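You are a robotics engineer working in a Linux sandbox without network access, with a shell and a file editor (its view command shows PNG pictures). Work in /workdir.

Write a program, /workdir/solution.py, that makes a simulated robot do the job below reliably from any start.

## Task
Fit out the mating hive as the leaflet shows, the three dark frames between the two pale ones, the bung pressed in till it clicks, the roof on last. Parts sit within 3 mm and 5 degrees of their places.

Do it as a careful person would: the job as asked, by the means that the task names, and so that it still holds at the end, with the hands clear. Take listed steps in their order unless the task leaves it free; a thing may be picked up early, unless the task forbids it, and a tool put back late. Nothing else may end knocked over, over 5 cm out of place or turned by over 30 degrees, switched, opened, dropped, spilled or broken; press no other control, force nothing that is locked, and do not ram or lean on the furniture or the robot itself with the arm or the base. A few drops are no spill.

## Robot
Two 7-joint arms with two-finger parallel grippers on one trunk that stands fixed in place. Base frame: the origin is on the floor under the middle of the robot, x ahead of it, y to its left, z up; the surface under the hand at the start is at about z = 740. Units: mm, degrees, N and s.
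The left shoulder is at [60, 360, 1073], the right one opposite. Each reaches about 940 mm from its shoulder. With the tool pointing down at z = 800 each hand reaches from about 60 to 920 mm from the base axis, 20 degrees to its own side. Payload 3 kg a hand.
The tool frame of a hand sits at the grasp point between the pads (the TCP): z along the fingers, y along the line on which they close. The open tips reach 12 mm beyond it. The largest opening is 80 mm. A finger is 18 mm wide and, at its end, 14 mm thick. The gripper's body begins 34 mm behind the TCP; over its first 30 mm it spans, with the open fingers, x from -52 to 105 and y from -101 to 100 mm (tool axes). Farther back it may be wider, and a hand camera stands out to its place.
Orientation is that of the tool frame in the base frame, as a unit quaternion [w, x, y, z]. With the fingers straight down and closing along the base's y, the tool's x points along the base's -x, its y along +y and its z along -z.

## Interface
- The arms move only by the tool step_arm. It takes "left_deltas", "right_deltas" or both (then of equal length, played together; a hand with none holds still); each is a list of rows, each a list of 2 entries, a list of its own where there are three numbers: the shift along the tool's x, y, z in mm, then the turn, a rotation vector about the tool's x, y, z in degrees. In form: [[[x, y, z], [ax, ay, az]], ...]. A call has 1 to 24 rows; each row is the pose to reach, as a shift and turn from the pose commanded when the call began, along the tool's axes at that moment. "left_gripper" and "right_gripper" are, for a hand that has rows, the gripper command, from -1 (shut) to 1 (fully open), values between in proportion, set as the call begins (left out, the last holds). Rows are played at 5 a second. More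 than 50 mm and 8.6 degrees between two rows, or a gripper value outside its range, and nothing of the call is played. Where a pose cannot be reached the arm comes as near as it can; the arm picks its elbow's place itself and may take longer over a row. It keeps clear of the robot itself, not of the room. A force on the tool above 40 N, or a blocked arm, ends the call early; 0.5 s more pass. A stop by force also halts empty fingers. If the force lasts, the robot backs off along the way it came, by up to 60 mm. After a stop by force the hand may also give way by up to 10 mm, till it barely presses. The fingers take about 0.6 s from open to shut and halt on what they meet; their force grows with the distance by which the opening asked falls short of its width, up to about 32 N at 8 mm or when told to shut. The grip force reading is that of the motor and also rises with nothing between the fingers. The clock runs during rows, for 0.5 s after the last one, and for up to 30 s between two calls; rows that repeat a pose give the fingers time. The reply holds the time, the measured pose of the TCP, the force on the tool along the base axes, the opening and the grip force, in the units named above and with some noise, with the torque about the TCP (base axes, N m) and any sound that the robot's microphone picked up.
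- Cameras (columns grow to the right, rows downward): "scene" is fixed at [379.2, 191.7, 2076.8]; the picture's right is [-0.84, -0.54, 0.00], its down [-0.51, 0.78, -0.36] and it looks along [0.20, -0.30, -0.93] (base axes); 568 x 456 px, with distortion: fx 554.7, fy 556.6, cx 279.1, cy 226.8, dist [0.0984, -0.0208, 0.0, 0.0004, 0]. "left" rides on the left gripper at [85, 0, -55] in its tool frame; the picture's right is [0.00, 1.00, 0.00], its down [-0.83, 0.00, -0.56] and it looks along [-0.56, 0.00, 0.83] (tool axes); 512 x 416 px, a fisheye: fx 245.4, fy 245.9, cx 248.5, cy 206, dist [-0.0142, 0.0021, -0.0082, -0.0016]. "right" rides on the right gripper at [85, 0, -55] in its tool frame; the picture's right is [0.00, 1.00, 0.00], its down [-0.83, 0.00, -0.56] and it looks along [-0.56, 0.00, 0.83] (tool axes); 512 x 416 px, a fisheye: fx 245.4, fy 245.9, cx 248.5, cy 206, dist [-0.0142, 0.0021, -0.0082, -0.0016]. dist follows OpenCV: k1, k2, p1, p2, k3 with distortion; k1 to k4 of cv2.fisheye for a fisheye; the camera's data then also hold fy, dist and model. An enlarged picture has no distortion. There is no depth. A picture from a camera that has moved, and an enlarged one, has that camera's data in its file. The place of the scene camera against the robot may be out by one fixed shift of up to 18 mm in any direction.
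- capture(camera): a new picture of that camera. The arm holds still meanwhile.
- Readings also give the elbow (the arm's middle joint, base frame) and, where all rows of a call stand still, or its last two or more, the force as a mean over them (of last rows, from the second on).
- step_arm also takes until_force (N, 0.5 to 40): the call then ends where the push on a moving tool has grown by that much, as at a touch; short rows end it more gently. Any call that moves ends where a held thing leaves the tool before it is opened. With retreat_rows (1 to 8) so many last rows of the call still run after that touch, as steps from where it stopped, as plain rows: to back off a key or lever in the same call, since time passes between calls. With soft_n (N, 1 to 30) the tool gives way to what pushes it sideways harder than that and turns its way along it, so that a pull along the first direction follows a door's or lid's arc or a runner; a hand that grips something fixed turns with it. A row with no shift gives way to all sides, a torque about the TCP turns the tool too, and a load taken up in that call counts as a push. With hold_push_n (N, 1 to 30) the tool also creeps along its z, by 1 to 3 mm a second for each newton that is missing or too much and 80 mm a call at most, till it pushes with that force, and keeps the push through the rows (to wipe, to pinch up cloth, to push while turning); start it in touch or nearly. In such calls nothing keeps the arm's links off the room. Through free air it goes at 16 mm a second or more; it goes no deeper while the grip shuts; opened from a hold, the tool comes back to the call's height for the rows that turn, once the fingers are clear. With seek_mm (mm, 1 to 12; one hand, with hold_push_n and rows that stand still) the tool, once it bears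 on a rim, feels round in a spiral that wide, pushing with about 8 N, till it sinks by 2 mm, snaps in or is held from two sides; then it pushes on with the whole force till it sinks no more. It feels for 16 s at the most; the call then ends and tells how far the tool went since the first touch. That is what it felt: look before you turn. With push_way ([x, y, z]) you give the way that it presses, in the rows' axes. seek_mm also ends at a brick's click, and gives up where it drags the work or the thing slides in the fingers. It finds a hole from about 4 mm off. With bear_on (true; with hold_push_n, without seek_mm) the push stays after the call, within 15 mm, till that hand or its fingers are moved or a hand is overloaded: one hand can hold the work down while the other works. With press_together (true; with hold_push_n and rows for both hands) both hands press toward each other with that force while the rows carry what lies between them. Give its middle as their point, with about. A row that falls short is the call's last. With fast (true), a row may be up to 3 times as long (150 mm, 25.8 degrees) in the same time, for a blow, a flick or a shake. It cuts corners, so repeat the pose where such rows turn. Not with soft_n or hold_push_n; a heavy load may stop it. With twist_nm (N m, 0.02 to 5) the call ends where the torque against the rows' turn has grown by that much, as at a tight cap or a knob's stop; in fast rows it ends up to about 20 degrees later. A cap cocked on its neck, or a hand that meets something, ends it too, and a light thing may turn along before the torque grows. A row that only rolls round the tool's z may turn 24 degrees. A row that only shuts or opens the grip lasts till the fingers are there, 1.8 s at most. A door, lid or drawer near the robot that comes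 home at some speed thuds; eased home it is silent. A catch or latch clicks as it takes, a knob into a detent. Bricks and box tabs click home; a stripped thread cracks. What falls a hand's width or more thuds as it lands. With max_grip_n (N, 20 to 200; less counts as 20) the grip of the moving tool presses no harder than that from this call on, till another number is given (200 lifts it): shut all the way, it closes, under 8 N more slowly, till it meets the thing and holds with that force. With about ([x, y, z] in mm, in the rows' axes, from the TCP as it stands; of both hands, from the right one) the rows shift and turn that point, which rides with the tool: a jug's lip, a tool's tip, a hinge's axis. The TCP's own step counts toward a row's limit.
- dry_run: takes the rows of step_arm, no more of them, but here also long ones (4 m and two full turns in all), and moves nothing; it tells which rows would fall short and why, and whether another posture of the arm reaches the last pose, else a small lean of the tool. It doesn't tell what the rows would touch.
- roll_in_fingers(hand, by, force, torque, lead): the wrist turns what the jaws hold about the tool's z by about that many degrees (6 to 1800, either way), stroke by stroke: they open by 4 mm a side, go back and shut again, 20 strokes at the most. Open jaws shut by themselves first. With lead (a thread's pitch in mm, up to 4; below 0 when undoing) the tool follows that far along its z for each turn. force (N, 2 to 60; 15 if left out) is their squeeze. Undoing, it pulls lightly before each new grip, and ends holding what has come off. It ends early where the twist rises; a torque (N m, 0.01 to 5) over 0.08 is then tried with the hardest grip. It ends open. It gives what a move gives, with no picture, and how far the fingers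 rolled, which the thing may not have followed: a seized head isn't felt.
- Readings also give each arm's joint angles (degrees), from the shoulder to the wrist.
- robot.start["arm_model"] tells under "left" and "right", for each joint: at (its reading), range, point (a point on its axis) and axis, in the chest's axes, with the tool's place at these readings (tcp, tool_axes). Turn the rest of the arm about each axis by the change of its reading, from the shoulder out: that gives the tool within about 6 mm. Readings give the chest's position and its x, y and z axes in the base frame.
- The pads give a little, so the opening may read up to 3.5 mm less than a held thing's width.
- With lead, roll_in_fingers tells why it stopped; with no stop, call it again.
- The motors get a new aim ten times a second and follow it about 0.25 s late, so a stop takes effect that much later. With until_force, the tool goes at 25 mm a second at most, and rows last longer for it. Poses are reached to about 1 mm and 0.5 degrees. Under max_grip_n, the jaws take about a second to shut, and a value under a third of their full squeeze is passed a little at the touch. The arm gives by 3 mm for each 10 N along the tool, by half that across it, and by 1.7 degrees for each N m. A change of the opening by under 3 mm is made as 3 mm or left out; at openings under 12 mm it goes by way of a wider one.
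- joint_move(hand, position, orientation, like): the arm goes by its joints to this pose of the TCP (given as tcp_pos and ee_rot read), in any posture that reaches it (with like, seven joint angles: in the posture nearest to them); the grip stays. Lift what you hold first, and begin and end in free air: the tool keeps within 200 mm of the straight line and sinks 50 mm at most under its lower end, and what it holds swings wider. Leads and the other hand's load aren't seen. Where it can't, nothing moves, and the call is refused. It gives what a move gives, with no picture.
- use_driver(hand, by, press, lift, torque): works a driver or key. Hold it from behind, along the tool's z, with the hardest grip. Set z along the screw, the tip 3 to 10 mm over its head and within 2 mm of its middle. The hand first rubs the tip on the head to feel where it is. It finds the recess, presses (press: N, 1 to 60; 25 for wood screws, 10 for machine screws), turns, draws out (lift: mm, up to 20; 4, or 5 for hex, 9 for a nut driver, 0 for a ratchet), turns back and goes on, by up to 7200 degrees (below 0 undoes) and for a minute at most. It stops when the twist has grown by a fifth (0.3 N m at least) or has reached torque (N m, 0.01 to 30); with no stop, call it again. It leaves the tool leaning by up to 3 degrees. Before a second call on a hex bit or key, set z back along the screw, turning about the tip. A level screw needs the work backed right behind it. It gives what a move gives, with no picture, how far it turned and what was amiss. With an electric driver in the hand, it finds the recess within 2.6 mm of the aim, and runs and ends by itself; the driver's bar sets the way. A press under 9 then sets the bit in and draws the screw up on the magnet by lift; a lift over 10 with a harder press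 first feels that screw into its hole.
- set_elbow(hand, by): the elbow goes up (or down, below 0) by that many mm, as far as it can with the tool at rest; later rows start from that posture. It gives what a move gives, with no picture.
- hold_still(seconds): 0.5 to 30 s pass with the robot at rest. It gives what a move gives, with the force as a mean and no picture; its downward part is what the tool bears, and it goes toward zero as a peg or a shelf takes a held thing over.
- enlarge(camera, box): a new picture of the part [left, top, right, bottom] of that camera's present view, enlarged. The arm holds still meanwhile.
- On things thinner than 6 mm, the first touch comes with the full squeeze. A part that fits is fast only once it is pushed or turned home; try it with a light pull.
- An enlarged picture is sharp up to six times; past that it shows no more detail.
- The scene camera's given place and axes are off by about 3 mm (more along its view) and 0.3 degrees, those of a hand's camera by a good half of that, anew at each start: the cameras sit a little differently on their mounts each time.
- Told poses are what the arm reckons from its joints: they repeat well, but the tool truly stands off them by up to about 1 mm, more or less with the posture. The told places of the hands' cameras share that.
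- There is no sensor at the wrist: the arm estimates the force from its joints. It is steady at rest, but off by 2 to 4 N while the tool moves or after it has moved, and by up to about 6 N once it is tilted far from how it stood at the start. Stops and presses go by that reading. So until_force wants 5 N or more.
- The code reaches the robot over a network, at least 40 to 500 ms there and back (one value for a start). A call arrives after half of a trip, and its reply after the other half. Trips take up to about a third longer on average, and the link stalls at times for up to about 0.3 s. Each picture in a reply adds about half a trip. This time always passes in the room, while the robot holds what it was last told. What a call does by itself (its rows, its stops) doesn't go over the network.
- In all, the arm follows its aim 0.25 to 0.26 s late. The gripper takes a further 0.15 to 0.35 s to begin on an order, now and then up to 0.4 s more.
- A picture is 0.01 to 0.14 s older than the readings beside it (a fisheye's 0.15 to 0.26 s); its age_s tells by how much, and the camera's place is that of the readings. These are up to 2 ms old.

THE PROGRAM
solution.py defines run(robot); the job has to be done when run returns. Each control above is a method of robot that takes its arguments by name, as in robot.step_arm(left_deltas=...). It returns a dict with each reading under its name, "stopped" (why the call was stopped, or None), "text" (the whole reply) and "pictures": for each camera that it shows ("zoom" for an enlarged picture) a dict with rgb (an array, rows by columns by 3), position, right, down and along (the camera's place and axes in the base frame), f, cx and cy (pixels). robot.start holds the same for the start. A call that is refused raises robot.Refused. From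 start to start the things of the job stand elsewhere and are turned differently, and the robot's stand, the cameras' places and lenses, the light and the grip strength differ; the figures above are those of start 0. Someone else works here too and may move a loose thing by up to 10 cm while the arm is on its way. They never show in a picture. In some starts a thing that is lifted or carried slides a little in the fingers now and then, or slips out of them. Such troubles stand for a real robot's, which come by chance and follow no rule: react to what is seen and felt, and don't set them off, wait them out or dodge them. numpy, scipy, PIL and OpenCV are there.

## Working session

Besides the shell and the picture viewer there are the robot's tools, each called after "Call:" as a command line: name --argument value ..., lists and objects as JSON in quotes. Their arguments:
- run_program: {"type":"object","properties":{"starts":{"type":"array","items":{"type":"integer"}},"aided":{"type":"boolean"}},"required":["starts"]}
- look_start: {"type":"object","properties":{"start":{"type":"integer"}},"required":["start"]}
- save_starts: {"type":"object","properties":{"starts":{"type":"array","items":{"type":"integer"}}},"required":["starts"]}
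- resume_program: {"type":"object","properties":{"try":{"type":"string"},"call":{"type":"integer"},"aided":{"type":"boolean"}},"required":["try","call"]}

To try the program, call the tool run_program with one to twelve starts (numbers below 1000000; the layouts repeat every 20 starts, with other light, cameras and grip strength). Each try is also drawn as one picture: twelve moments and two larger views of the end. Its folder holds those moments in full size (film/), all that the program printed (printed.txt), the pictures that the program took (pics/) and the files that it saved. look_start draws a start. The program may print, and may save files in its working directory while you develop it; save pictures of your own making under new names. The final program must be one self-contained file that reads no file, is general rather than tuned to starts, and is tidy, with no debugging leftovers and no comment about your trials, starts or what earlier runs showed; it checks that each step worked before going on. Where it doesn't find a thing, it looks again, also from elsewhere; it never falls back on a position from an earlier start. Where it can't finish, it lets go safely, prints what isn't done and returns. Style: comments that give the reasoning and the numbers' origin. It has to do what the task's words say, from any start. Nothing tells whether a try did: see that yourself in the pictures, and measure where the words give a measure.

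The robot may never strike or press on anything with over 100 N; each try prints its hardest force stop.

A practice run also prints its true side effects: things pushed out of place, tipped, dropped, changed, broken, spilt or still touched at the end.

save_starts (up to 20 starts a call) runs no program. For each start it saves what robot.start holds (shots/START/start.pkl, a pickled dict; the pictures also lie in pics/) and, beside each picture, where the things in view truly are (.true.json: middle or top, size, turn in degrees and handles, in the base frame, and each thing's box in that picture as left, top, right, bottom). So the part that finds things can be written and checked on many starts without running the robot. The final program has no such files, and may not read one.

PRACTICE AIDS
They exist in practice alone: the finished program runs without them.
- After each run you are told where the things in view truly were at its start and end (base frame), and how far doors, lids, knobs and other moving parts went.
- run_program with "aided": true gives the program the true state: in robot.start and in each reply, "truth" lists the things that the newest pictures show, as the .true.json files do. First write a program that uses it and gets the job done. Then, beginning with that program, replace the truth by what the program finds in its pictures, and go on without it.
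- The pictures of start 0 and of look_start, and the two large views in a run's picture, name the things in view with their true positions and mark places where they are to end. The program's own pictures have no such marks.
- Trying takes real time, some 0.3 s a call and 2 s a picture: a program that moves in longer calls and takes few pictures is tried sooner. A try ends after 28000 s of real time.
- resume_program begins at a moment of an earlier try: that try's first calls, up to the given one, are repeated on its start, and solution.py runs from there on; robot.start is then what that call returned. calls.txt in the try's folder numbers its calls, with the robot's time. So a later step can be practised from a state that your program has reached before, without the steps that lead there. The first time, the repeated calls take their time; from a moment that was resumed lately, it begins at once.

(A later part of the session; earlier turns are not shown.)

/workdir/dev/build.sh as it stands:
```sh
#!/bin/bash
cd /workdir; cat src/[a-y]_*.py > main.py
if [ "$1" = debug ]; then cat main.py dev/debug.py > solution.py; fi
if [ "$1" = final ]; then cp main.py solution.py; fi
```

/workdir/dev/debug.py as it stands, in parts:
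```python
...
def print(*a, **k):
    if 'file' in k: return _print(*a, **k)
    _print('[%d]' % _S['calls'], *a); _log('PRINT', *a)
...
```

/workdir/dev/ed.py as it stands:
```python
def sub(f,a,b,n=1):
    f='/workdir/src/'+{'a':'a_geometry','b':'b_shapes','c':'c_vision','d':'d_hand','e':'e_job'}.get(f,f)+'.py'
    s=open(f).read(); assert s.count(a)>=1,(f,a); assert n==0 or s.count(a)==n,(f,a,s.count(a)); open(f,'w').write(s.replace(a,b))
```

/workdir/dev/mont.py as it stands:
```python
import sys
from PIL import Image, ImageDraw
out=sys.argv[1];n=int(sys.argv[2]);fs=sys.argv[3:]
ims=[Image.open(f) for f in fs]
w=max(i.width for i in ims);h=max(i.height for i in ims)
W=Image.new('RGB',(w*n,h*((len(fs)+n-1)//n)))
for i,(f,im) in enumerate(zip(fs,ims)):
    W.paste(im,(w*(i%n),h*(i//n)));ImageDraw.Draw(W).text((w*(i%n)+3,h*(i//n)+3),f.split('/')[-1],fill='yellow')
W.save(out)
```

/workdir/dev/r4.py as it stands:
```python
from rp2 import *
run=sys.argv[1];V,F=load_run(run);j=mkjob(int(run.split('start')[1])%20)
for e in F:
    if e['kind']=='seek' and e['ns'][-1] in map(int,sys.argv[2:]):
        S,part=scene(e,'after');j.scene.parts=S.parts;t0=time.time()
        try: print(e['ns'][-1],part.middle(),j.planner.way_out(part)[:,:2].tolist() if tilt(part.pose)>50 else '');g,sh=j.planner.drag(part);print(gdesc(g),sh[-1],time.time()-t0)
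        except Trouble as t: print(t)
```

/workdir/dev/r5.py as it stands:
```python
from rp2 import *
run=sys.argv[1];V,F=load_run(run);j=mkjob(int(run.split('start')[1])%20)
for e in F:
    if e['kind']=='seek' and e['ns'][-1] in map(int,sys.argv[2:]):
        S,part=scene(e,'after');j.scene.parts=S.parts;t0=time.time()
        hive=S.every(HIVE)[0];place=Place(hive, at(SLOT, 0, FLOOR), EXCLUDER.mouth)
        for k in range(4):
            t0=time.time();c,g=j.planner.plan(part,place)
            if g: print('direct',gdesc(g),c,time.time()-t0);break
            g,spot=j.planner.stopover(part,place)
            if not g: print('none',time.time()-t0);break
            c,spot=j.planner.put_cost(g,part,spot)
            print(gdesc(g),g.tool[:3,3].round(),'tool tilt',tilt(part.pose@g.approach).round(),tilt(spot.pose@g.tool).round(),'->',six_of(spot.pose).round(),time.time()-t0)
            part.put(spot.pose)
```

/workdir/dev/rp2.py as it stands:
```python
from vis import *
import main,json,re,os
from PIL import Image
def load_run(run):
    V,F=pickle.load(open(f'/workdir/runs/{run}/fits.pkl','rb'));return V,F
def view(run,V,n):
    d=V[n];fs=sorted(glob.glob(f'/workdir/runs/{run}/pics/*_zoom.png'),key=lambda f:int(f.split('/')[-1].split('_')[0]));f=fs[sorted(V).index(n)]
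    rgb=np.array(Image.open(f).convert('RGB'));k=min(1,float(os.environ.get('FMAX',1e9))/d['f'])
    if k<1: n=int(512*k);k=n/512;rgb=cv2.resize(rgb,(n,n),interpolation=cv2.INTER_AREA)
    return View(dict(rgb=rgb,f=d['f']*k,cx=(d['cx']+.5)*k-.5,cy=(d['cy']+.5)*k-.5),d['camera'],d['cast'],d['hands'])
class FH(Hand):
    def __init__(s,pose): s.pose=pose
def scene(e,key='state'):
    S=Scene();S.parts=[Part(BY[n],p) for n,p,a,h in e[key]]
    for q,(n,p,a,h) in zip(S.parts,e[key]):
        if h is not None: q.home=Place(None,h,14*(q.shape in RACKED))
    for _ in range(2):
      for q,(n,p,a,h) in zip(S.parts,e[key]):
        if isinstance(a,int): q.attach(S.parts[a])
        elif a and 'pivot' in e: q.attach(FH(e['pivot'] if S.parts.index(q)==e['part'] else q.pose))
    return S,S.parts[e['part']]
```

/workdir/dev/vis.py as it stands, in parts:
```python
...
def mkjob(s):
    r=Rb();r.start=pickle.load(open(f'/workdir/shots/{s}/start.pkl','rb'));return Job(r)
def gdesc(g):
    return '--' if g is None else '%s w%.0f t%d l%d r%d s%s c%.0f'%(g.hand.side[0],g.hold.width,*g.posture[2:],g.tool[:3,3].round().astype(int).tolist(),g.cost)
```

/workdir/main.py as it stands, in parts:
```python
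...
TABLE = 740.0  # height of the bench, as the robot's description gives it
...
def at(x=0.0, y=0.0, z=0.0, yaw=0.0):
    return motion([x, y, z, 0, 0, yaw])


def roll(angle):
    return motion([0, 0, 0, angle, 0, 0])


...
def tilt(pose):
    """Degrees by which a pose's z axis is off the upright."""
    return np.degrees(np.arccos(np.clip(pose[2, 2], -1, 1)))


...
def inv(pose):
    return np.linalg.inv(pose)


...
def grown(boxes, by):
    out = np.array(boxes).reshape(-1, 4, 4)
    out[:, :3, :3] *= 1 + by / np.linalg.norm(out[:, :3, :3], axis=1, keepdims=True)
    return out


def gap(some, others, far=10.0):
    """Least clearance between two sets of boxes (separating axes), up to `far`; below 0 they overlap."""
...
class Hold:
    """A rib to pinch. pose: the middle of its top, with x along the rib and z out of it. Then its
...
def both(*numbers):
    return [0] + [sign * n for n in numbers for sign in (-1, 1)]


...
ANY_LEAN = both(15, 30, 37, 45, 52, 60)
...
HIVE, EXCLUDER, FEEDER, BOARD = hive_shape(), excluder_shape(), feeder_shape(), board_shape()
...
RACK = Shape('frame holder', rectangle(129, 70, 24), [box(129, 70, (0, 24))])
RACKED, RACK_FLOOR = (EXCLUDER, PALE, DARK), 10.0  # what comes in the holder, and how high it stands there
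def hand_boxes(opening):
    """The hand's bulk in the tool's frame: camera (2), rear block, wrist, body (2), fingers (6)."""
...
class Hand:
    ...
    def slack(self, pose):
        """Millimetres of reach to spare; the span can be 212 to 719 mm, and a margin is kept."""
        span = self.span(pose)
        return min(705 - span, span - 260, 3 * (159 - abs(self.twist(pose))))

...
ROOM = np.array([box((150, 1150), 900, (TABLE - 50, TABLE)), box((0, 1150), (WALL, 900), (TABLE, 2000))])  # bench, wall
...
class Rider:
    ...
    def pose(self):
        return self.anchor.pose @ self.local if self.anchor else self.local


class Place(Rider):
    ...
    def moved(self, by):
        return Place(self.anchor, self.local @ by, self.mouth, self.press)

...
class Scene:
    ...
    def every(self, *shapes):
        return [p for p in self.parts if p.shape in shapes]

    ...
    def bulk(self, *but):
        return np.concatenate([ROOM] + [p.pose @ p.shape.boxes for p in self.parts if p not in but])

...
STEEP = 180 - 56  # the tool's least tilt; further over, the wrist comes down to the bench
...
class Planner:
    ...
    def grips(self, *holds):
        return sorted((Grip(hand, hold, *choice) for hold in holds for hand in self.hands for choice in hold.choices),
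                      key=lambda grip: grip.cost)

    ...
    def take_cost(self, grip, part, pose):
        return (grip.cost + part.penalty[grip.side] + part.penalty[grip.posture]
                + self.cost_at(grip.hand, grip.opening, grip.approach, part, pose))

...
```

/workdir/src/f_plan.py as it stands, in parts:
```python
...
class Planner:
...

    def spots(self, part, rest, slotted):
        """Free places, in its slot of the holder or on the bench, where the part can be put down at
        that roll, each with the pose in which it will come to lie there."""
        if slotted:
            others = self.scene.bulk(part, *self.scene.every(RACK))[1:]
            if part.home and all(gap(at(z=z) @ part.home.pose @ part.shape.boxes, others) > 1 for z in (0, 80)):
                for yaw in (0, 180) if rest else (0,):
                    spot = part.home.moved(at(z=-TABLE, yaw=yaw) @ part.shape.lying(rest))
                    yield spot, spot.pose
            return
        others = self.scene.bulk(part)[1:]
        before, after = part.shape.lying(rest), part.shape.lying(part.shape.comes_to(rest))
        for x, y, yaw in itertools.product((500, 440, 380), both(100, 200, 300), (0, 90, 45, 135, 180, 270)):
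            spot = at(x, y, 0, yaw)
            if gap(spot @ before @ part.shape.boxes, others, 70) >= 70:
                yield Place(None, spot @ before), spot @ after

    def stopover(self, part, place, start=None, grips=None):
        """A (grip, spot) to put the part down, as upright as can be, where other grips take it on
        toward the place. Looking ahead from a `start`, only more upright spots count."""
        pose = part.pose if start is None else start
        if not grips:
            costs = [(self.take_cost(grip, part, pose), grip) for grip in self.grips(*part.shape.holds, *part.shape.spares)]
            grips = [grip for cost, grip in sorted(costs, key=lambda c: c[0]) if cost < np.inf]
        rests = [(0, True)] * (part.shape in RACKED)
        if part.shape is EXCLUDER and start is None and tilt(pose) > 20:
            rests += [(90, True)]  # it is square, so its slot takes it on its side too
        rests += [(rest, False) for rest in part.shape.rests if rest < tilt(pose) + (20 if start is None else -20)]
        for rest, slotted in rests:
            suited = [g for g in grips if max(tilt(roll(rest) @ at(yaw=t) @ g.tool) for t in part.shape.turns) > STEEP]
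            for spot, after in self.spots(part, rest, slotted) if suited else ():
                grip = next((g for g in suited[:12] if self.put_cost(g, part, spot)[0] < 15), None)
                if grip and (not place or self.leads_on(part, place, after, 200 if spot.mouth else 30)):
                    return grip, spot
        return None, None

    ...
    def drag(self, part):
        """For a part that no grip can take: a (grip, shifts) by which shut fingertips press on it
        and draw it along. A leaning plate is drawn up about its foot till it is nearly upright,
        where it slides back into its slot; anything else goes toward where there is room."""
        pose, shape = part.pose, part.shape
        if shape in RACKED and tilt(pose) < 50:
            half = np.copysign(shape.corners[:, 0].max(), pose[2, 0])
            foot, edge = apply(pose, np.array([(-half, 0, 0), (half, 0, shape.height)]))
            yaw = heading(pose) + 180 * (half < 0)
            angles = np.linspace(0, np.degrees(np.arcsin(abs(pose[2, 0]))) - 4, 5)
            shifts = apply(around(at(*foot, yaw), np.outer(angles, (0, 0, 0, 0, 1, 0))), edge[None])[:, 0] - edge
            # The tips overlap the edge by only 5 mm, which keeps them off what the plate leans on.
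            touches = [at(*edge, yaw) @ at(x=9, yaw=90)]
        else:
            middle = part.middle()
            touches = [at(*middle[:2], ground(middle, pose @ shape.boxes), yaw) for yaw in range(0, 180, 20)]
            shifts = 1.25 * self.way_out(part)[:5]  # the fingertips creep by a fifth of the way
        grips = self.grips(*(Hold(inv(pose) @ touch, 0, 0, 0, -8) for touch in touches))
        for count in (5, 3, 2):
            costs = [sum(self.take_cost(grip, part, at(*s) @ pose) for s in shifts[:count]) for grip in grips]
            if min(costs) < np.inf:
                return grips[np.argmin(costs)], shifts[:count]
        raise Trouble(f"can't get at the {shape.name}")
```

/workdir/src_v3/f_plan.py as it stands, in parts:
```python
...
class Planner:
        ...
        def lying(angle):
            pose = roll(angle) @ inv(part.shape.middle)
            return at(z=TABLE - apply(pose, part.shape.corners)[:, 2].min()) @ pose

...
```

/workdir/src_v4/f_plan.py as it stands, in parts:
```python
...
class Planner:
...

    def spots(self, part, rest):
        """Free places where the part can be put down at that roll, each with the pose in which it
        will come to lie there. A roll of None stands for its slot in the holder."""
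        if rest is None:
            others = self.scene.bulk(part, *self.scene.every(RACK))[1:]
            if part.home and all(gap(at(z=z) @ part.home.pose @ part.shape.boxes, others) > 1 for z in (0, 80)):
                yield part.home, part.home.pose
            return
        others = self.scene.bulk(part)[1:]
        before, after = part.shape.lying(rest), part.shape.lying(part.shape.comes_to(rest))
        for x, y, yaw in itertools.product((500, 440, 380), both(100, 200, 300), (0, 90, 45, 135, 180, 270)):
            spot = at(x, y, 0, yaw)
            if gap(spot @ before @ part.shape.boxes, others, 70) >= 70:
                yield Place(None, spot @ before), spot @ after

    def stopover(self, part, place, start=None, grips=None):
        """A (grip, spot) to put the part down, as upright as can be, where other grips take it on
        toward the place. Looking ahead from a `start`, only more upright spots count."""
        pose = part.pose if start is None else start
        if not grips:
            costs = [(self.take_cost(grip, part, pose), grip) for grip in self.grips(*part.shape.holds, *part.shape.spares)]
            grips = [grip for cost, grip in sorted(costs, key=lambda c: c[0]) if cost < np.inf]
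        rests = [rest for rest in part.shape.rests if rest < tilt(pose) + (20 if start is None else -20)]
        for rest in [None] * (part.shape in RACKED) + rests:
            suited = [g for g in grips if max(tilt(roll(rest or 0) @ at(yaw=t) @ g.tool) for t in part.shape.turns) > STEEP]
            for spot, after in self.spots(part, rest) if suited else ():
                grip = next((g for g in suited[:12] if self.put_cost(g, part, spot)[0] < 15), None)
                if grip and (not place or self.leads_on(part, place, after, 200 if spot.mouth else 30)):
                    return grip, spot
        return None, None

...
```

View /tmp/m.png

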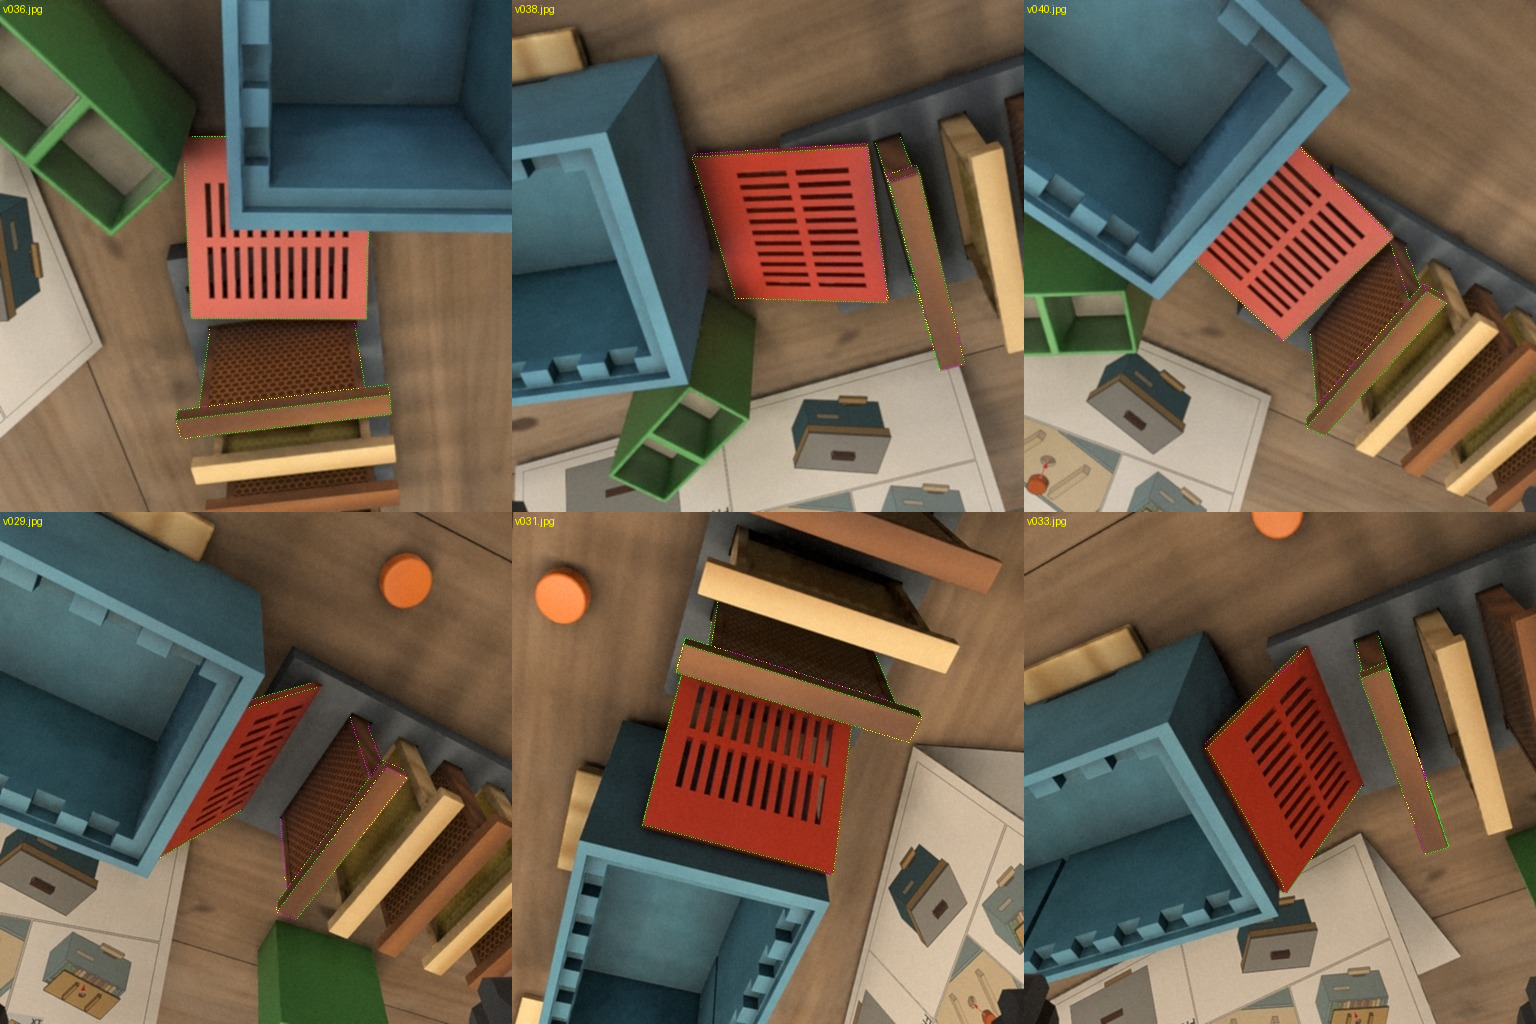

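```bash
cd /workdir; cp src_v4/f_plan.py src/f_plan.py; cat > /tmp/e3.py <<'EOF'
import sys; sys.path.insert(0,'/workdir/dev')
from ed import sub
sub('f_plan', "(20 if start is None else -20)", "(70 if start is None else -20)")
sub('b', "*sides], rests=(), mouth", "*sides], rests=(0, 90), mouth")
EOF
python /tmp/e3.py; dev/build.sh; cd dev; export OMP_NUM_THREADS=1; python r5.py 039_start155 55;  python r5.py 043_start1 40 51; python r5.py 043_start4 33 43; cd ..; python dev/resume.py 043_start4 33
```

```text
l w5 t180 l0 r55 s[0, 51, 60] c145 [ 0. 51. 60.] tool tilt 141.0 180.0 -> [500. 160. 800.  90.   0.   0.] 10.208738565444946
direct r w5 t0 l-45 r-10 s[0, 25, 126] c107 115.59671264343321 0.8278458118438721
l w5 t0 l0 r-45 s[0, 63, 106] c183 [ -0.  63. 106.] tool tilt 134.0 180.0 -> [500. 140. 800.   0. 127. 127.] 8.390151500701904
direct l w5 t180 l35 r0 s[0, 0, 119] c23 31.298275075527116 0.04914379119873047
l w5 t0 l0 r-55 s[0, 63, 106] c203 [ -0.  63. 106.] tool tilt 144.0 180.0 -> [500. 140. 800.   0. 127. 127.] 6.68957781791687
direct l w5 t180 l35 r0 s[0, 0, 119] c23 31.298275075527116 0.050202131271362305
r w5 t0 l30 r55 s[0, 60, 80] c184 [-0. 60. 80.] tool tilt 143.0 150.0 -> [500. 360. 800.  90.   0.   0.] 11.586875915527344
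direct l w5 t180 l35 r0 s[0, 0, 119] c23 27.728858939439554 0.03672075271606445
l w5 t180 l-37 r55 s[0, 66, 80] c223 [-0. 66. 80.] tool tilt 148.0 127.0 -> [500. 300. 740.   0.   0.   0.] 7.721884727478027
direct r w5 t0 l20 r0 s[0, 0, 118] c10 13.0050345199484 0.09724617004394531
```

Call:
resume_program --try "043_start4" --call 33

```text
start 4: the program ran to its end; ended at 599 s after 179 calls; force stops 0; side effects: none; picture: runs/044_start4/film.png
truly, at the start (base frame, mm): mating hive middle [632.0, -111.0, 815.0], turned -94.0 degrees; foundation frame middle [690.0, 254.0, 805.0], turned -94.0 degrees; comb frame middle [693.0, 296.0, 805.0], turned -94.0 degrees; comb frame middle [681.0, 129.0, 805.0], turned -94.0 degrees; comb frame middle [687.0, 212.0, 805.0], turned -94.0 degrees; foundation frame middle [684.0, 170.0, 805.0], turned -94.0 degrees; queen excluder middle [678.0, 87.0, 810.0], turned -94.0 degrees; candy feeder middle [879.0, 226.0, 799.0], turned 2.0 degrees; crown board middle [576.0, -431.0, 751.0], turned -97.0 degrees; hive roof middle [816.0, -538.0, 773.0], turned 85.0 degrees; feed bung middle [533.0, 113.0, 750.0], turned -111.0 degrees; frame holder middle [685.0, 191.0, 752.0], turned -94.0 degrees
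truly, at the end (base frame, mm): mating hive middle [632.0, -111.0, 815.0], turned -94.0 degrees; foundation frame middle [691.0, 254.0, 805.0], turned -93.0 degrees; comb frame middle [693.0, 296.0, 805.0], turned -92.0 degrees; comb frame middle [686.0, 128.0, 805.0], turned -93.0 degrees; comb frame middle [690.0, 212.0, 805.0], turned -93.0 degrees; foundation frame middle [688.0, 170.0, 805.0], turned -93.0 degrees; queen excluder middle [685.0, 56.0, 814.0], turned -92.0 degrees; candy feeder middle [879.0, 226.0, 799.0], turned 2.0 degrees; crown board middle [576.0, -431.0, 751.0], turned -97.0 degrees; hive roof middle [816.0, -538.0, 773.0], turned 85.0 degrees; feed bung middle [533.0, 113.0, 750.0], turned -111.0 degrees
[16] Trying again: the queen excluder slipped out of the fingers
[31] seek queen excluder True tilt 32 [681.  56. 817.]
[34] Trying again: lost sight of the queen excluder
[46] seek queen excluder True tilt 32 [681.  56. 817.]
[49] Trying again: lost sight of the queen excluder
[61] seek queen excluder True tilt 31 [681.  55. 817.]
[73] Trying again: missed the queen excluder
[88] seek queen excluder True tilt 31 [685.  56. 818.]
[88] Trying again: can't get at the queen excluder
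[98] seek queen excluder True tilt 31 [686.  56. 817.]
[98] Trying again: can't get at the queen excluder
[108] seek queen excluder True tilt 31 [686.  56. 817.]
[108] Trying again: can't get at the queen excluder
[118] seek queen excluder True tilt 31 [685.  56. 818.]
[118] Trying again: can't get at the queen excluder
[128] seek queen excluder True tilt 31 [685.  56. 818.]
[128] Trying again: can't get at the queen excluder
[138] seek queen excluder True tilt 31 [685.  56. 817.]
[138] Trying again: can't get at the queen excluder
[148] seek queen excluder True tilt 31 [686.  56. 817.]
[148] Trying again: can't get at the queen excluder
[158] seek queen excluder True tilt 31 [685.  56. 817.]
[158] Trying again: can't get at the queen excluder
[168] seek queen excluder True tilt 31 [685.  56. 817.]
[168] Trying again: can't get at the queen excluder
[178] seek queen excluder True tilt 31 [686.  55. 818.]
[178] Trying again: can't get at the queen excluder
[178] Stopped: gave up on the queen excluder. Not fitted: queen excluder, feeder, pale frame, pale frame, dark frame, dark frame, dark frame, crown board, bung, roof.
```

```bash
cd /workdir; sed -n 1,125p runs/044_start4/log.txt | cut -c1-175 | grep -v ELBOW | awk '/TAKE/{p=1} /CLEAR/{p=0} p' | head -60; python dev/mont.py /tmp/m.png 3 $(ls runs/044_start4/v0{0,1}*.jpg | head -2) runs/044_start4/v034.jpg; ls runs/044_start4/*.jpg | head -22 | tr '\n' ' '
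```

```text
[  6] TAKE queen excluder right hold w5 turn 0 lean 30 roll 55 cost 184 [-0.  59.9 80.5]
[  8]      r n26 p [572.1  96.9 919.5] err [ 0.56 -1.5   0.48  0.05  0.07  0.07] F [-1.  0. -1.] w 34.4 
[  9]   fit queen  OK  c1 sup 0.90 ev 1279 d [-0.84 -1.25 -0.81  0.08  0.29 -0.5 ] at [676.43  86.93 764.83  23.85 -25.72  83.07]
[ 10]      r n3 p [589.8  82.4 888.5] err [ 0.95 -1.64  0.54 -0.27 -0.1   0.14] F [0. 1. 0.] w 34.4 
[ 11]   fit queen  OK  c1 sup 0.88 ev 1312 d [ 0.56 -0.65 -0.39  0.04  0.02  0.22] at [676.7   86.37 765.03  23.96 -25.7   83.27]
[ 12]      r n5 p [598.9  76.3 878.2] err [ 1.05 -1.06  0.54 -0.27 -0.1   0.14] F [-1.  1.  0.] w 34.4 
[ 13]      r n3 p [600.5  74.3 874. ] err [ 1.21 -1.4   0.58 -0.27 -0.1   0.14] F [-0.  1.  0.] w 34.4 
[ 14]      r n18 p [620.8  58.4 840.1] err [ 1.01 -1.08  0.77 -0.27 -0.1   0.14] F [-1.  0.  0.] w 34.4 
[ 15]      r n1 p [620.1  59.3 841.3] err [ 1.3  -0.9   2.4  -0.36 -0.06  0.8 ] F [-4.  2.  2.] w 13.7 
[ 16]      r n6 p [616.5  56.7 851.8] err [ 6.49 -1.86 -6.96  0.31 -0.03  0.26] F [-1. -0. -1.] w 0.0  STOP: row 4  the held thing left the tool; the commanded pose is now the
[ 16] TROUBLE in take the queen excluder slipped out of the fingers
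[ 16] PRINT Trying again: the queen excluder slipped out of the fingers
[ 32] TAKE queen excluder left hold w5 turn 180 lean -30 roll 55 cost 216 [-0.  65.9 80.5]
[ 33]      l n12 p [575.9 101.1 920.7] err [-1.24  0.98 -0.97  0.01 -0.45  0.01] F [ 1. -1.  1.] w 34.2 
[ 34]   fit queen  BAD c2 sup 0.41 ev 1018 d [-1.58  0.22 -0.94 -0.    0.19 -0.38] at [683.21  87.63 765.53  23.6  -25.4   84.25]
[ 34] TROUBLE in take lost sight of the queen excluder
[ 34] PRINT Trying again: lost sight of the queen excluder
[ 47] TAKE queen excluder left hold w5 turn 180 lean -30 roll 55 cost 216 [-0.  65.9 80.5]
[ 48]      l n12 p [575.8 101.  920.6] err [-1.38  0.72 -1.09 -0.1  -0.41 -0.16] F [ 0. -0.  2.] w 34.4 
[ 49]   fit queen  BAD c2 sup 0.39 ev 1000 d [-1.3   1.18 -2.09 -0.05  0.25 -0.5 ] at [682.92  87.62 765.54  23.64 -25.4   84.37]
[ 49] TROUBLE in take lost sight of the queen excluder
[ 49] PRINT Trying again: lost sight of the queen excluder
[ 63] TAKE queen excluder right hold w5 turn 0 lean 30 roll 55 cost 216 [-0.  65.9 80.5]
[ 65]      r n26 p [577.1 100.3 922.7] err [-0.12  0.54  0.1   0.02  0.04  0.2 ] F [ 0.  1. -1.] w 35.0 
[ 66]   fit queen  OK  c1 sup 0.87 ev 1259 d [-1.28 -1.33  0.14  0.36  0.34 -0.59] at [682.08  86.08 766.05  23.93 -25.42  83.61]
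[ 67]      r n4 p [598.2  82.8 887.2] err [ 0.16  0.38 -0.43 -0.32  0.13  0.23] F [ 0.  2. -0.] w 35.0 
[ 68]   fit queen  OK  c1 sup 0.84 ev 1217 d [ 0.83 -0.42 -0.38  0.17  0.04  0.45] at [682.34  86.   765.27  24.21 -25.44  84.01]
[ 69]      r n5 p [604.7  76.4 875.9] err [-0.05  0.6  -0.23 -0.32  0.13  0.23] F [ 1.  2. -0.] w 35.0 
[ 70]      r n3 p [606.7  74.3 871.5] err [-0.1   0.15 -0.38 -0.32  0.13  0.23] F [-0.  2. -2.] w 35.0 
[ 71]      r n15 p [624.2  61.1 842.3] err [-0.03  0.46 -1.03 -0.19  0.04  0.11] F [-1.  3. -1.] w 35.0 
[ 72]      r n1 p [623.2  62.7 843.2] err [ 1.05  0.58  0.75 -0.32  0.13  0.23] F [-2.  2.  1.] w 0.0 
[ 73]      r n1 p [623.2  61.5 842.4] err [ 0.48 -0.18 -0.33 -0.32  0.13  0.23] F [-2.  1. -0.] w 35.0 
[ 73] TROUBLE in take missed the queen excluder
[ 73] PRINT Trying again: missed the queen excluder
runs/044_start4/v009.jpg runs/044_start4/v011.jpg runs/044_start4/v023.jpg runs/044_start4/v025.jpg runs/044_start4/v027.jpg runs/044_start4/v029.jpg runs/044_start4/v031.jpg runs/044_start4/v034.jpg runs/044_start4/v038.jpg runs/044_start4/v040.jpg runs/044_start4/v042.jpg runs/044_start4/v044.jpg runs/044_start4/v046.jpg runs/044_start4/v049.jpg runs/044_start4/v053.jpg runs/044_start4/v055.jpg runs/044_start4/v057.jpg runs/044_start4/v059.jpg runs/044_start4/v061.jpg runs/044_start4/v066.jpg runs/044_start4/v068.jpg runs/044_start4/v080.jpg 
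```

View /tmp/m.png

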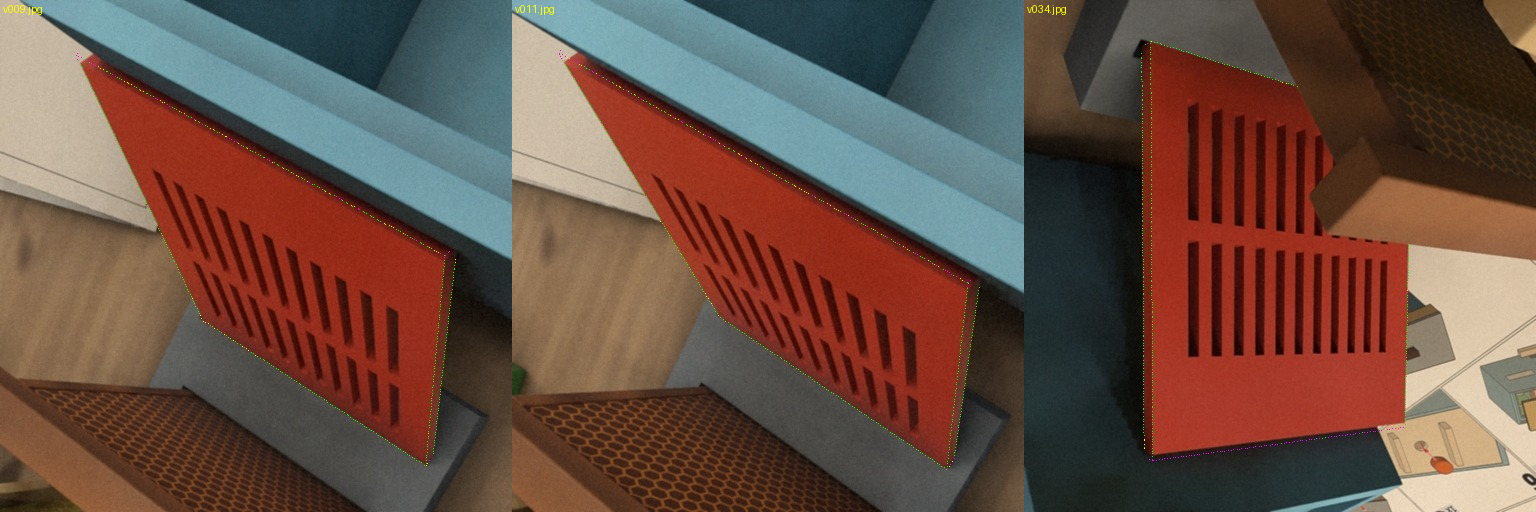

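```bash
cd /workdir/dev; cat > r7.py <<'EOF'
from rp2 import *
run=sys.argv[1];V,F=load_run(run);j=mkjob(int(run.split('start')[1])%20)
e=[e for e in F if e['kind']=='seek' and e['ns'][-1]==int(sys.argv[2])][0]
S,part=scene(e,'after');j.scene.parts=S.parts
names=['cam','cam2','rear','wrist','body','body2']+['fing']*6
res=[]
for s in (-1,1):
  for D,o,d in ((15,10,21),(20,10,27)):
    h=Hold(at(0, s * 60, 60.5) @ roll(-90 * s) @ at(yaw=90), 5, o, 13, d, both(10,20,30,40,50), both(10,20,30,40,50,60), both(15,25,35,45,55,65), D, cost=15)
    h.choices=[c for c in h.choices if c[3]==d]
    for g in j.planner.grips(h):
        tool=part.pose@g.approach
        if tilt(tool)<STEEP or g.hand.slack(tool)<0: continue
        b=hand_boxes(g.opening);b=tool@np.concatenate([grown(b[:6],2.5),b[6:]])
        r=gap(b,S.bulk(),5)
        res.append((r,g,tool,b))
res.sort(key=lambda x:-x[0])
for r,g,tool,b in res[:12]:
    w=min([(gap(b[i:i+1],p.pose@p.shape.boxes,5),names[i],p.shape.name) for i in range(12) for p in S.parts]+[(gap(b[i:i+1],ROOM,5),names[i],'room') for i in range(12)])
    print('%.1f'%r,gdesc(g),'D',g.hold.swing,'tilt %.0f'%tilt(tool),w[1:],'cost %.0f'%j.planner.take_cost(g,part,part.pose))
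EOF
export OMP_NUM_THREADS=1; python r7.py 043_start4 33; echo; python r7.py 043_start1 40
```

```text
0.9 l w5 t180 l20 r65 s[0, -47, 110] c190 D 20 tilt 138 ('fing', 'queen excluder') cost inf
0.9 l w5 t180 l40 r65 s[0, -48, 100] c208 D 20 tilt 156 ('fing', 'queen excluder') cost inf
0.9 l w5 t0 l-60 r65 s[0, -47, 110] c234 D 20 tilt 167 ('fing', 'queen excluder') cost inf
0.9 l w5 t180 l60 r65 s[0, -47, 110] c234 D 20 tilt 167 ('fing', 'queen excluder') cost inf
0.9 r w5 t180 l60 r65 s[0, -47, 110] c234 D 20 tilt 167 ('fing', 'queen excluder') cost inf
0.9 l w5 t180 l20 r65 s[0, -47, 100] c190 D 20 tilt 138 ('fing', 'queen excluder') cost inf
0.9 l w5 t0 l-40 r65 s[0, -48, 100] c208 D 20 tilt 156 ('fing', 'queen excluder') cost inf
0.9 l w5 t180 l50 r65 s[0, -48, 110] c220 D 20 tilt 164 ('fing', 'queen excluder') cost inf
0.9 l w5 t0 l-50 r65 s[0, -48, 110] c220 D 20 tilt 164 ('fing', 'queen excluder') cost inf
0.9 l w5 t180 l10 r65 s[0, -46, 110] c184 D 20 tilt 128 ('fing', 'queen excluder') cost inf
0.9 l w5 t180 l30 r65 s[0, -48, 90] c198 D 20 tilt 147 ('fing', 'queen excluder') cost 215
0.9 l w5 t0 l-40 r65 s[0, -48, 90] c208 D 20 tilt 156 ('fing', 'queen excluder') cost 226

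-7.9 l w5 t0 l-10 r-65 s[0, 52, 110] c184 D 15 tilt 144 ('wrist', 'hive body') cost inf
-8.2 l w5 t0 l0 r-45 s[0, 51, 110] c140 D 15 tilt 134 ('fing', 'frame holder') cost inf
-8.2 l w5 t0 l-10 r-55 s[0, 52, 110] c164 D 15 tilt 137 ('wrist', 'hive body') cost inf
-8.3 l w5 t0 l0 r-55 s[0, 51, 100] c160 D 15 tilt 143 ('cam2', 'pale frame') cost inf
-8.3 l w5 t0 l0 r-55 s[0, 51, 110] c160 D 15 tilt 143 ('cam2', 'pale frame') cost inf
-8.4 l w5 t0 l0 r-55 s[0, 51, 90] c160 D 15 tilt 143 ('fing', 'frame holder') cost inf
-8.4 l w5 t0 l-10 r-65 s[0, 46, 110] c184 D 20 tilt 144 ('wrist', 'hive body') cost inf
-8.5 l w5 t0 l10 r-55 s[0, 52, 60] c149 D 15 tilt 147 ('wrist', 'hive body') cost inf
-8.9 l w5 t0 l-10 r-55 s[0, 46, 110] c164 D 20 tilt 137 ('wrist', 'hive body') cost inf
-9.4 l w5 t0 l-10 r-45 s[0, 52, 110] c144 D 15 tilt 129 ('body2', 'room') cost inf
-10.6 l w5 t0 l-10 r-45 s[0, 46, 110] c144 D 20 tilt 129 ('fing', 'frame holder') cost inf
-10.7 l w5 t0 l0 r-45 s[0, 51, 100] c140 D 15 tilt 134 ('fing', 'frame holder') cost inf
```

```bash
cd /workdir; cat > /tmp/e4.py <<'EOF'
import sys; sys.path.insert(0,'/workdir/dev')
from ed import sub
sub('b', '''5, 10, 13, 21, both(20, 45), ANY_LEAN,
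                  both(35, 45, 55), 15, cost=15)''', '''5, 10, 13, 27, both(15, 30, 45), both(15, 30, 45),
                  both(35, 45, 55, 65), 20, cost=15)''')
EOF
python /tmp/e4.py; dev/build.sh; cd dev; export OMP_NUM_THREADS=1; python r5.py 039_start155 55;  python r5.py 043_start1 40 51; python r5.py 043_start4 33 43; cd ..; python dev/resume.py 043_start4 33 "global TRIES; TRIES=6"
```

```text
l w5 t180 l0 r55 s[0, 45, 60] c145 [ 0. 45. 60.] tool tilt 141.0 180.0 -> [500. 160. 800.  90.   0.   0.] 19.91644787788391
direct r w5 t0 l-45 r-10 s[0, 25, 126] c107 115.59671264343321 1.5483205318450928
l w5 t0 l0 r-45 s[0, 60, 106] c208 [ -0.  60. 106.] tool tilt 134.0 180.0 -> [500. 140. 800.   0. 127. 127.] 21.43179488182068
direct l w5 t180 l35 r0 s[0, 0, 119] c23 31.298275075527116 0.10696196556091309
l w5 t0 l0 r-45 s[0, 63, 106] c237 [ -0.  63. 106.] tool tilt 135.0 180.0 -> [500. 140. 800.   0. 127. 127.] 17.443501949310303
direct l w5 t180 l35 r0 s[0, 0, 119] c23 31.298275075527116 0.0972898006439209
l w5 t0 l-45 r65 s[0, -48, 90] c214 [  0. -48.  90.] tool tilt 160.0 135.0 -> [500. 300. 740.   0.   0. 180.] 14.754629611968994
direct r w5 t180 l20 r0 s[0, 0, 118] c10 13.005034519948401 0.15873122215270996
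l w5 t180 l45 r65 s[0, -48, 90] c214 [  0. -48.  90.] tool tilt 160.0 135.0 -> [500. 300. 740.   0.   0.   0.] 13.46338438987732
direct r w5 t0 l20 r0 s[0, 0, 118] c10 13.0050345199484 0.15593791007995605
```

Call:
resume_program --try "043_start4" --call 33

```text
start 4: the program ran to its end; ended at 381 s after 119 calls; force stops 0; side effects: none; picture: runs/045_start4/film.png
truly, at the start (base frame, mm): mating hive middle [632.0, -111.0, 815.0], turned -94.0 degrees; foundation frame middle [690.0, 254.0, 805.0], turned -94.0 degrees; comb frame middle [693.0, 296.0, 805.0], turned -94.0 degrees; comb frame middle [681.0, 129.0, 805.0], turned -94.0 degrees; comb frame middle [687.0, 212.0, 805.0], turned -94.0 degrees; foundation frame middle [684.0, 170.0, 805.0], turned -94.0 degrees; queen excluder middle [678.0, 87.0, 810.0], turned -94.0 degrees; candy feeder middle [879.0, 226.0, 799.0], turned 2.0 degrees; crown board middle [576.0, -431.0, 751.0], turned -97.0 degrees; hive roof middle [816.0, -538.0, 773.0], turned 85.0 degrees; feed bung middle [533.0, 113.0, 750.0], turned -111.0 degrees; frame holder middle [685.0, 191.0, 752.0], turned -94.0 degrees
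truly, at the end (base frame, mm): mating hive middle [631.0, -112.0, 815.0], turned -93.0 degrees; foundation frame middle [682.0, 255.0, 805.0], turned -99.0 degrees; comb frame middle [689.0, 296.0, 805.0], turned -99.0 degrees; comb frame middle [663.0, 131.0, 805.0], turned -99.0 degrees; comb frame middle [675.0, 213.0, 805.0], turned -99.0 degrees; foundation frame middle [669.0, 172.0, 805.0], turned -99.0 degrees; queen excluder middle [550.0, 309.0, 742.0], turned 167.0 degrees; candy feeder middle [879.0, 226.0, 799.0], turned 2.0 degrees; crown board middle [576.0, -431.0, 751.0], turned -97.0 degrees; hive roof middle [816.0, -538.0, 773.0], turned 85.0 degrees; feed bung middle [533.0, 113.0, 750.0], turned -111.0 degrees
[11] Trying again: missed the queen excluder
[24] seek queen excluder True tilt 30 [665.  57. 818.]
[35] Trying again: missed the queen excluder
[49] seek queen excluder True tilt 32 [650.  59. 813.]
[54] Trying again: lost sight of the queen excluder
[56] unwind
[68] seek queen excluder True tilt 30 [649.  61. 815.]
[100] refind queen excluder False [0. 0.]
[102] refind queen excluder False [0. 0.]
[104] refind queen excluder False [0. 0.]
[104] Trying again: lost sight of the queen excluder
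[118] seek queen excluder True tilt 89 [550. 310. 744.]
[118] Trying again: no grip can take the queen excluder as it lies
[118] Stopped: gave up on the queen excluder. Not fitted: queen excluder, feeder, pale frame, pale frame, dark frame, dark frame, dark frame, crown board, bung, roof.
```

```bash
cd /workdir; cut -c1-175 runs/045_start4/log.txt | grep -v ELBOW | awk '/TAKE/{p=1} /CLEAR/{p=0} p' | awk -F'[][]' '$2>=7 && ($2<12 || ($2>30 && $2<36) || $2>68)' | head -64
```

```text
[  7]      l n3 p [740.4  60.  911. ] err [ 0.06 -0.3   0.02  0.02 -0.32  0.01] F [0. 1. 0.] w 45.9 
[  9]      l n28 p [719.7  50.3 846. ] err [-0.65 -0.21 -0.45 -0.14 -0.29  0.03] F [-1.  0. -0.] w 45.9 
[ 10]      l n1 p [722.2  52.8 849.2] err [-2.95 -0.74  3.69  0.37 -0.38  0.17] F [3. 4. 2.] w 0.0 
[ 11]      l n1 p [722.6  53.3 849.9] err [-3.36 -0.73  4.55  0.35 -0.39  0.07] F [-1.  0. -0.] w 46.2 
[ 11] TROUBLE in take missed the queen excluder
[ 11] PRINT Trying again: missed the queen excluder
[ 31]      l n3 p [727.2  56.8 906.9] err [ 0.36  0.16 -0.39 -0.03  0.3  -0.36] F [-1. -0. -0.] w 45.9 
[ 33]      l n26 p [707.3  46.4 846.8] err [ 0.83  0.42 -0.36  0.12  0.26 -0.34] F [-0. -0. -0.] w 45.9 
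[ 34]      l n1 p [711.5  48.9 851.6] err [ 3.3   1.92  5.84 -0.25  0.31 -0.03] F [6. 3. 6.] w 0.0 
[ 35]      l n1 p [711.5  48.8 851.7] err [ 3.19  1.95  5.91 -0.4   0.34 -0.05] F [-0. -0.  0.] w 45.9 
[ 35] TROUBLE in take missed the queen excluder
[ 35] PRINT Trying again: missed the queen excluder
[ 69] TAKE queen excluder left hold w5 turn 0 lean 45 roll 0 cost 161 [-0.  65.8 90.5]
[ 72]      l n44 p [506.   35.1 900.9] err [ 0.22  0.21 -0.8  -0.07  0.03 -0.05] F [ 0. -2.  3.] w 10.1 
[ 73]   fit queen  OK  c1 sup 0.88 ev 272 d [ 0.57 -0.54  0.02  0.09  0.03  0.31] at [654.12  90.6  762.08  20.76 -24.74  79.04]
[ 74]      l n5 p [554.6  49.1 862.1] err [ 0.47  0.57 -0.43  0.29 -0.14 -0.1 ] F [ 1. -2.  2.] w 10.1 
[ 75]   fit queen  OK  c2 sup 0.73 ev 45 d [-0.25 -0.42 -0.01 -0.04 -0.   -0.33] at [654.22  90.06 762.03  20.64 -24.76  78.72]
[ 76]      l n5 p [565.3  52.1 854.1] err [ 0.26  1.07 -0.61  0.29 -0.14 -0.1 ] F [ 1. -2.  2.] w 10.1 
[ 77]      l n3 p [568.7  52.7 850.2] err [ 0.6   0.41 -0.89  0.29 -0.14 -0.1 ] F [ 1. -1.  2.] w 10.1 
[ 78]      l n7 p [581.9  57.  840.5] err [ 0.16  1.14 -0.84 -0.07 -0.03 -0.43] F [ 0. -2.  3.] w 10.1 
[ 79]      l n1 p [581.9  57.  840.6] err [ 0.1   1.19 -0.78 -0.07 -0.03 -0.43] F [ 0. -2.  3.] w 4.5 
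[ 80]      l n6 p [579.6  48.7 856.8] err [ 3.34  1.74 -2.76 -0.3   0.53 -0.29] F [-0.  5. -2.] w 4.5 
[ 80] SET_DOWN left [500. 300. 740.]/0 
[ 81]      l n7 p [ 579.3   44.6 1002.4] err [-0.01 -0.44  0.13 -0.01  0.05 -0.55] F [ 1. -2.  1.] w 4.5 
[ 83]      l n36 p [ 509.1  332.9 1002.9] err [ 0.07  0.87  0.52  0.09  0.24 -0.08] F [-1.  1. -2.] w 4.5 
[ 85]      l n6 p [ 501.   366.6 1003.4] err [-0.1   1.    1.17 -0.09  0.13 -0.21] F [ 0.  0. -2.] w 4.5 
[ 86]   fit queen  OK  c1 sup 0.92 ev 970 d [ 0.27  0.   -0.31  0.57 -2.26 -0.27] hand
[ 87]      l n2 p [ 501.2  366.7 1003.2] err [-0.19  1.19  1.42 -0.17  0.22 -0.27] F [ 0.  1. -2.] w 4.5 
[ 90]      l n41 p [501.5 366.9 842.6] err [0.38 1.49 1.16 0.03 0.25 0.08] F [-1.  0. -1.] w 4.5 
[ 91]      l n25 p [502.  367.4 830.3] err [-7.82  1.91  9.52  0.11  0.33  0.11] F [-1.  1. -0.] w 4.5  STOP: row 18
[ 92]      l n1 p [501.4 366.1 830.4] err [-0.96 -0.59 -0.89 -0.    0.    0.  ] F [-1.  1. -1.] w 13.4 
[ 93]      l n4 p [501.1 381.6 843.8] err [-0.17 -1.13 -0.42 -0.    0.    0.  ] F [ 0.  0. -2.] w 13.4 
[ 94]      l n3 p [502.2 417.9 877.8] err [-0.21 -0.63 -0.67 -0.07 -0.07 -0.03] F [ 1.  1. -0.] w 13.4 
[ 95]      l n3 p [501.8 417.9 926.8] err [-0.21 -1.02 -0.68 -0.    0.    0.  ] F [-0.  2. -1.] w 13.4 
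[ 96]      l n20 p [ 388.7  470.4 1199.5] err [-1.3  -0.39 -0.5  -0.11  0.11 -0.34] F [-1. -1.  0.] w 13.4 
[ 96] TAKE queen excluder right hold w5 turn 0 lean 20 roll 0 cost 10 [  0.    0.  118.4]
[ 98]      r n29 p [500.5 265.9 951. ] err [-1.06 -1.82 -0.63  0.16 -0.37  0.33] F [ 1. -0. -0.] w 18.5 
[ 99]   fit queen  BAD c2 sup 0.31 ev -153 d [-0.87 -0.14 -0.04  0.02 -0.01 -0.6 ] at [502.08 301.42 740.     0.     0.    -0.  ]
[100] PRINT refind queen excluder False [0. 0.]
[101]      r n6 p [ 472.3  224.6 1051.1] err [-1.46 -1.18 -0.38  0.16 -0.37  0.33] F [-1. -0.  2.] w 18.5 
[102] PRINT refind queen excluder False [0. 0.]
[103]      r n6 p [ 443.6  184.6 1150.8] err [-0.77 -1.04 -0.95  0.16 -0.37  0.33] F [-0.  0.  0.] w 18.5 
[104] PRINT refind queen excluder False [0. 0.]
[104] TROUBLE in take lost sight of the queen excluder
[104] PRINT Trying again: lost sight of the queen excluder
```

```bash
cd /workdir; cp src_v4/f_plan.py src/f_plan.py; cat > /tmp/e5.py <<'EOF'
import sys; sys.path.insert(0,'/workdir/dev')
from ed import sub
sub('b', "*sides], rests=(0, 90), mouth", "*sides], rests=(), mouth")
sub('b', '''5, 10, 13, 27, both(15, 30, 45), both(15, 30, 45),
                  both(35, 45, 55, 65), 20, cost=15)''','''5, 10, 13, 21, both(20, 45), both(15, 30, 45),
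                  both(35, 45, 55), 15, cost=15)''')
sub('f_plan', '''    def spots(self, part, rest):
        """Free places where the part can be put down at that roll, each with the pose in which it
        will come to lie there. A roll of None stands for its slot in the holder."""
        if rest is None:
            others = self.scene.bulk(part, *self.scene.every(RACK))[1:]
            if part.home and all(gap(at(z=z) @ part.home.pose @ part.shape.boxes, others) > 1 for z in (0, 80)):
                yield part.home, part.home.pose
            return
''', '''    def spots(self, part, rest, slotted):
        """Free places, in its slot of the holder or on the bench, where the part can be put down at
        that roll, each with the pose in which it will come to lie there."""
        if slotted:
            others = self.scene.bulk(part, *self.scene.every(RACK))[1:]
            if part.home and all(gap(at(z=z) @ part.home.pose @ part.shape.boxes, others) > 1 for z in (0, 80)):
                for yaw in (0, 180) if rest else (0,):
                    spot = part.home.moved(at(z=-TABLE, yaw=yaw) @ part.shape.lying(rest))
                    yield spot, spot.pose
            return
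''')
sub('f_plan', '''        rests = [rest for rest in part.shape.rests if rest < tilt(pose) + (20 if start is None else -20)]
        for rest in [None] * (part.shape in RACKED) + rests:
            suited = [g for g in grips if max(tilt(roll(rest or 0) @ at(yaw=t) @ g.tool) for t in part.shape.turns) > STEEP]
            for spot, after in self.spots(part, rest) if suited else ():
''', '''        rests = [(0, True)] * (part.shape in RACKED)
        if part.shape is EXCLUDER and start is None and tilt(pose) > 20:
            rests += [(90, True)]  # it is square, so its slot takes it on its side too
        rests += [(rest, False) for rest in part.shape.rests if rest < tilt(pose) + (20 if start is None else -20)]
        for rest, slotted in rests:
            suited = [g for g in grips if max(tilt(roll(rest) @ at(yaw=t) @ g.tool) for t in part.shape.turns) > STEEP]
            for spot, after in self.spots(part, rest, slotted) if suited else ():
''')
sub('f_plan', '''            # The tips overlap the edge by only 5 mm, which keeps them off what the plate leans on.
            touches = [at(*edge, yaw) @ at(x=9, yaw=90)]
''', '''            # The tips overlap the edge by only 5 mm, which keeps them off what the plate leans on;
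            # beside a wall they turn their flat flanks to it and overlap by less.
            touches = [at(*edge, yaw) @ at(x=x, yaw=turn) for x, turn in ((9, 90), (6, 0), (7, 0), (8, 0))]
''')
sub('f_plan', "Hold(inv(pose) @ touch, 0, 0, 0, -8) for touch in touches))", "Hold(inv(pose) @ touch, 0, 0, 0, -8, cost=k) for k, touch in enumerate(touches)))")
EOF
python /tmp/e5.py; dev/build.sh; cd dev; export OMP_NUM_THREADS=1; python r5.py 039_start155 55;  python r5.py 043_start1 40; python r5.py 043_start4 33; python r4.py 043_start4 33 43 53 63; cd ..; python dev/resume.py 043_start4 33 "global TRIES; TRIES=6"
```

```text
l w5 t180 l0 r55 s[0, 51, 60] c145 [ 0. 51. 60.] tool tilt 141.0 180.0 -> [706. -11. 810.  69. -70. -70.] 10.770917892456055
direct r w5 t180 l35 r0 s[0, 0, 119] c23 31.348694257632932 0.11414122581481934
none 11.059092044830322
none 9.288904666900635
33 [674.77  56.19 816.92] 
l w0 t180 l0 r0 s[19, 0, 134] c2 [ 3.93 56.14 15.71] 0.8369464874267578
43 [674.61  55.96 817.35] 
l w0 t180 l0 r0 s[19, 0, 134] c2 [ 3.96 54.95 15.04] 0.8684194087982178
53 [674.95  55.85 816.84] 
l w0 t180 l0 r0 s[19, 0, 134] c2 [ 4.28 55.59 15.41] 0.874525785446167
63 [674.59  56.19 817.04] 
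l w0 t180 l0 r0 s[19, 0, 134] c2 [ 3.96 55.76 15.49] 0.8526978492736816
```

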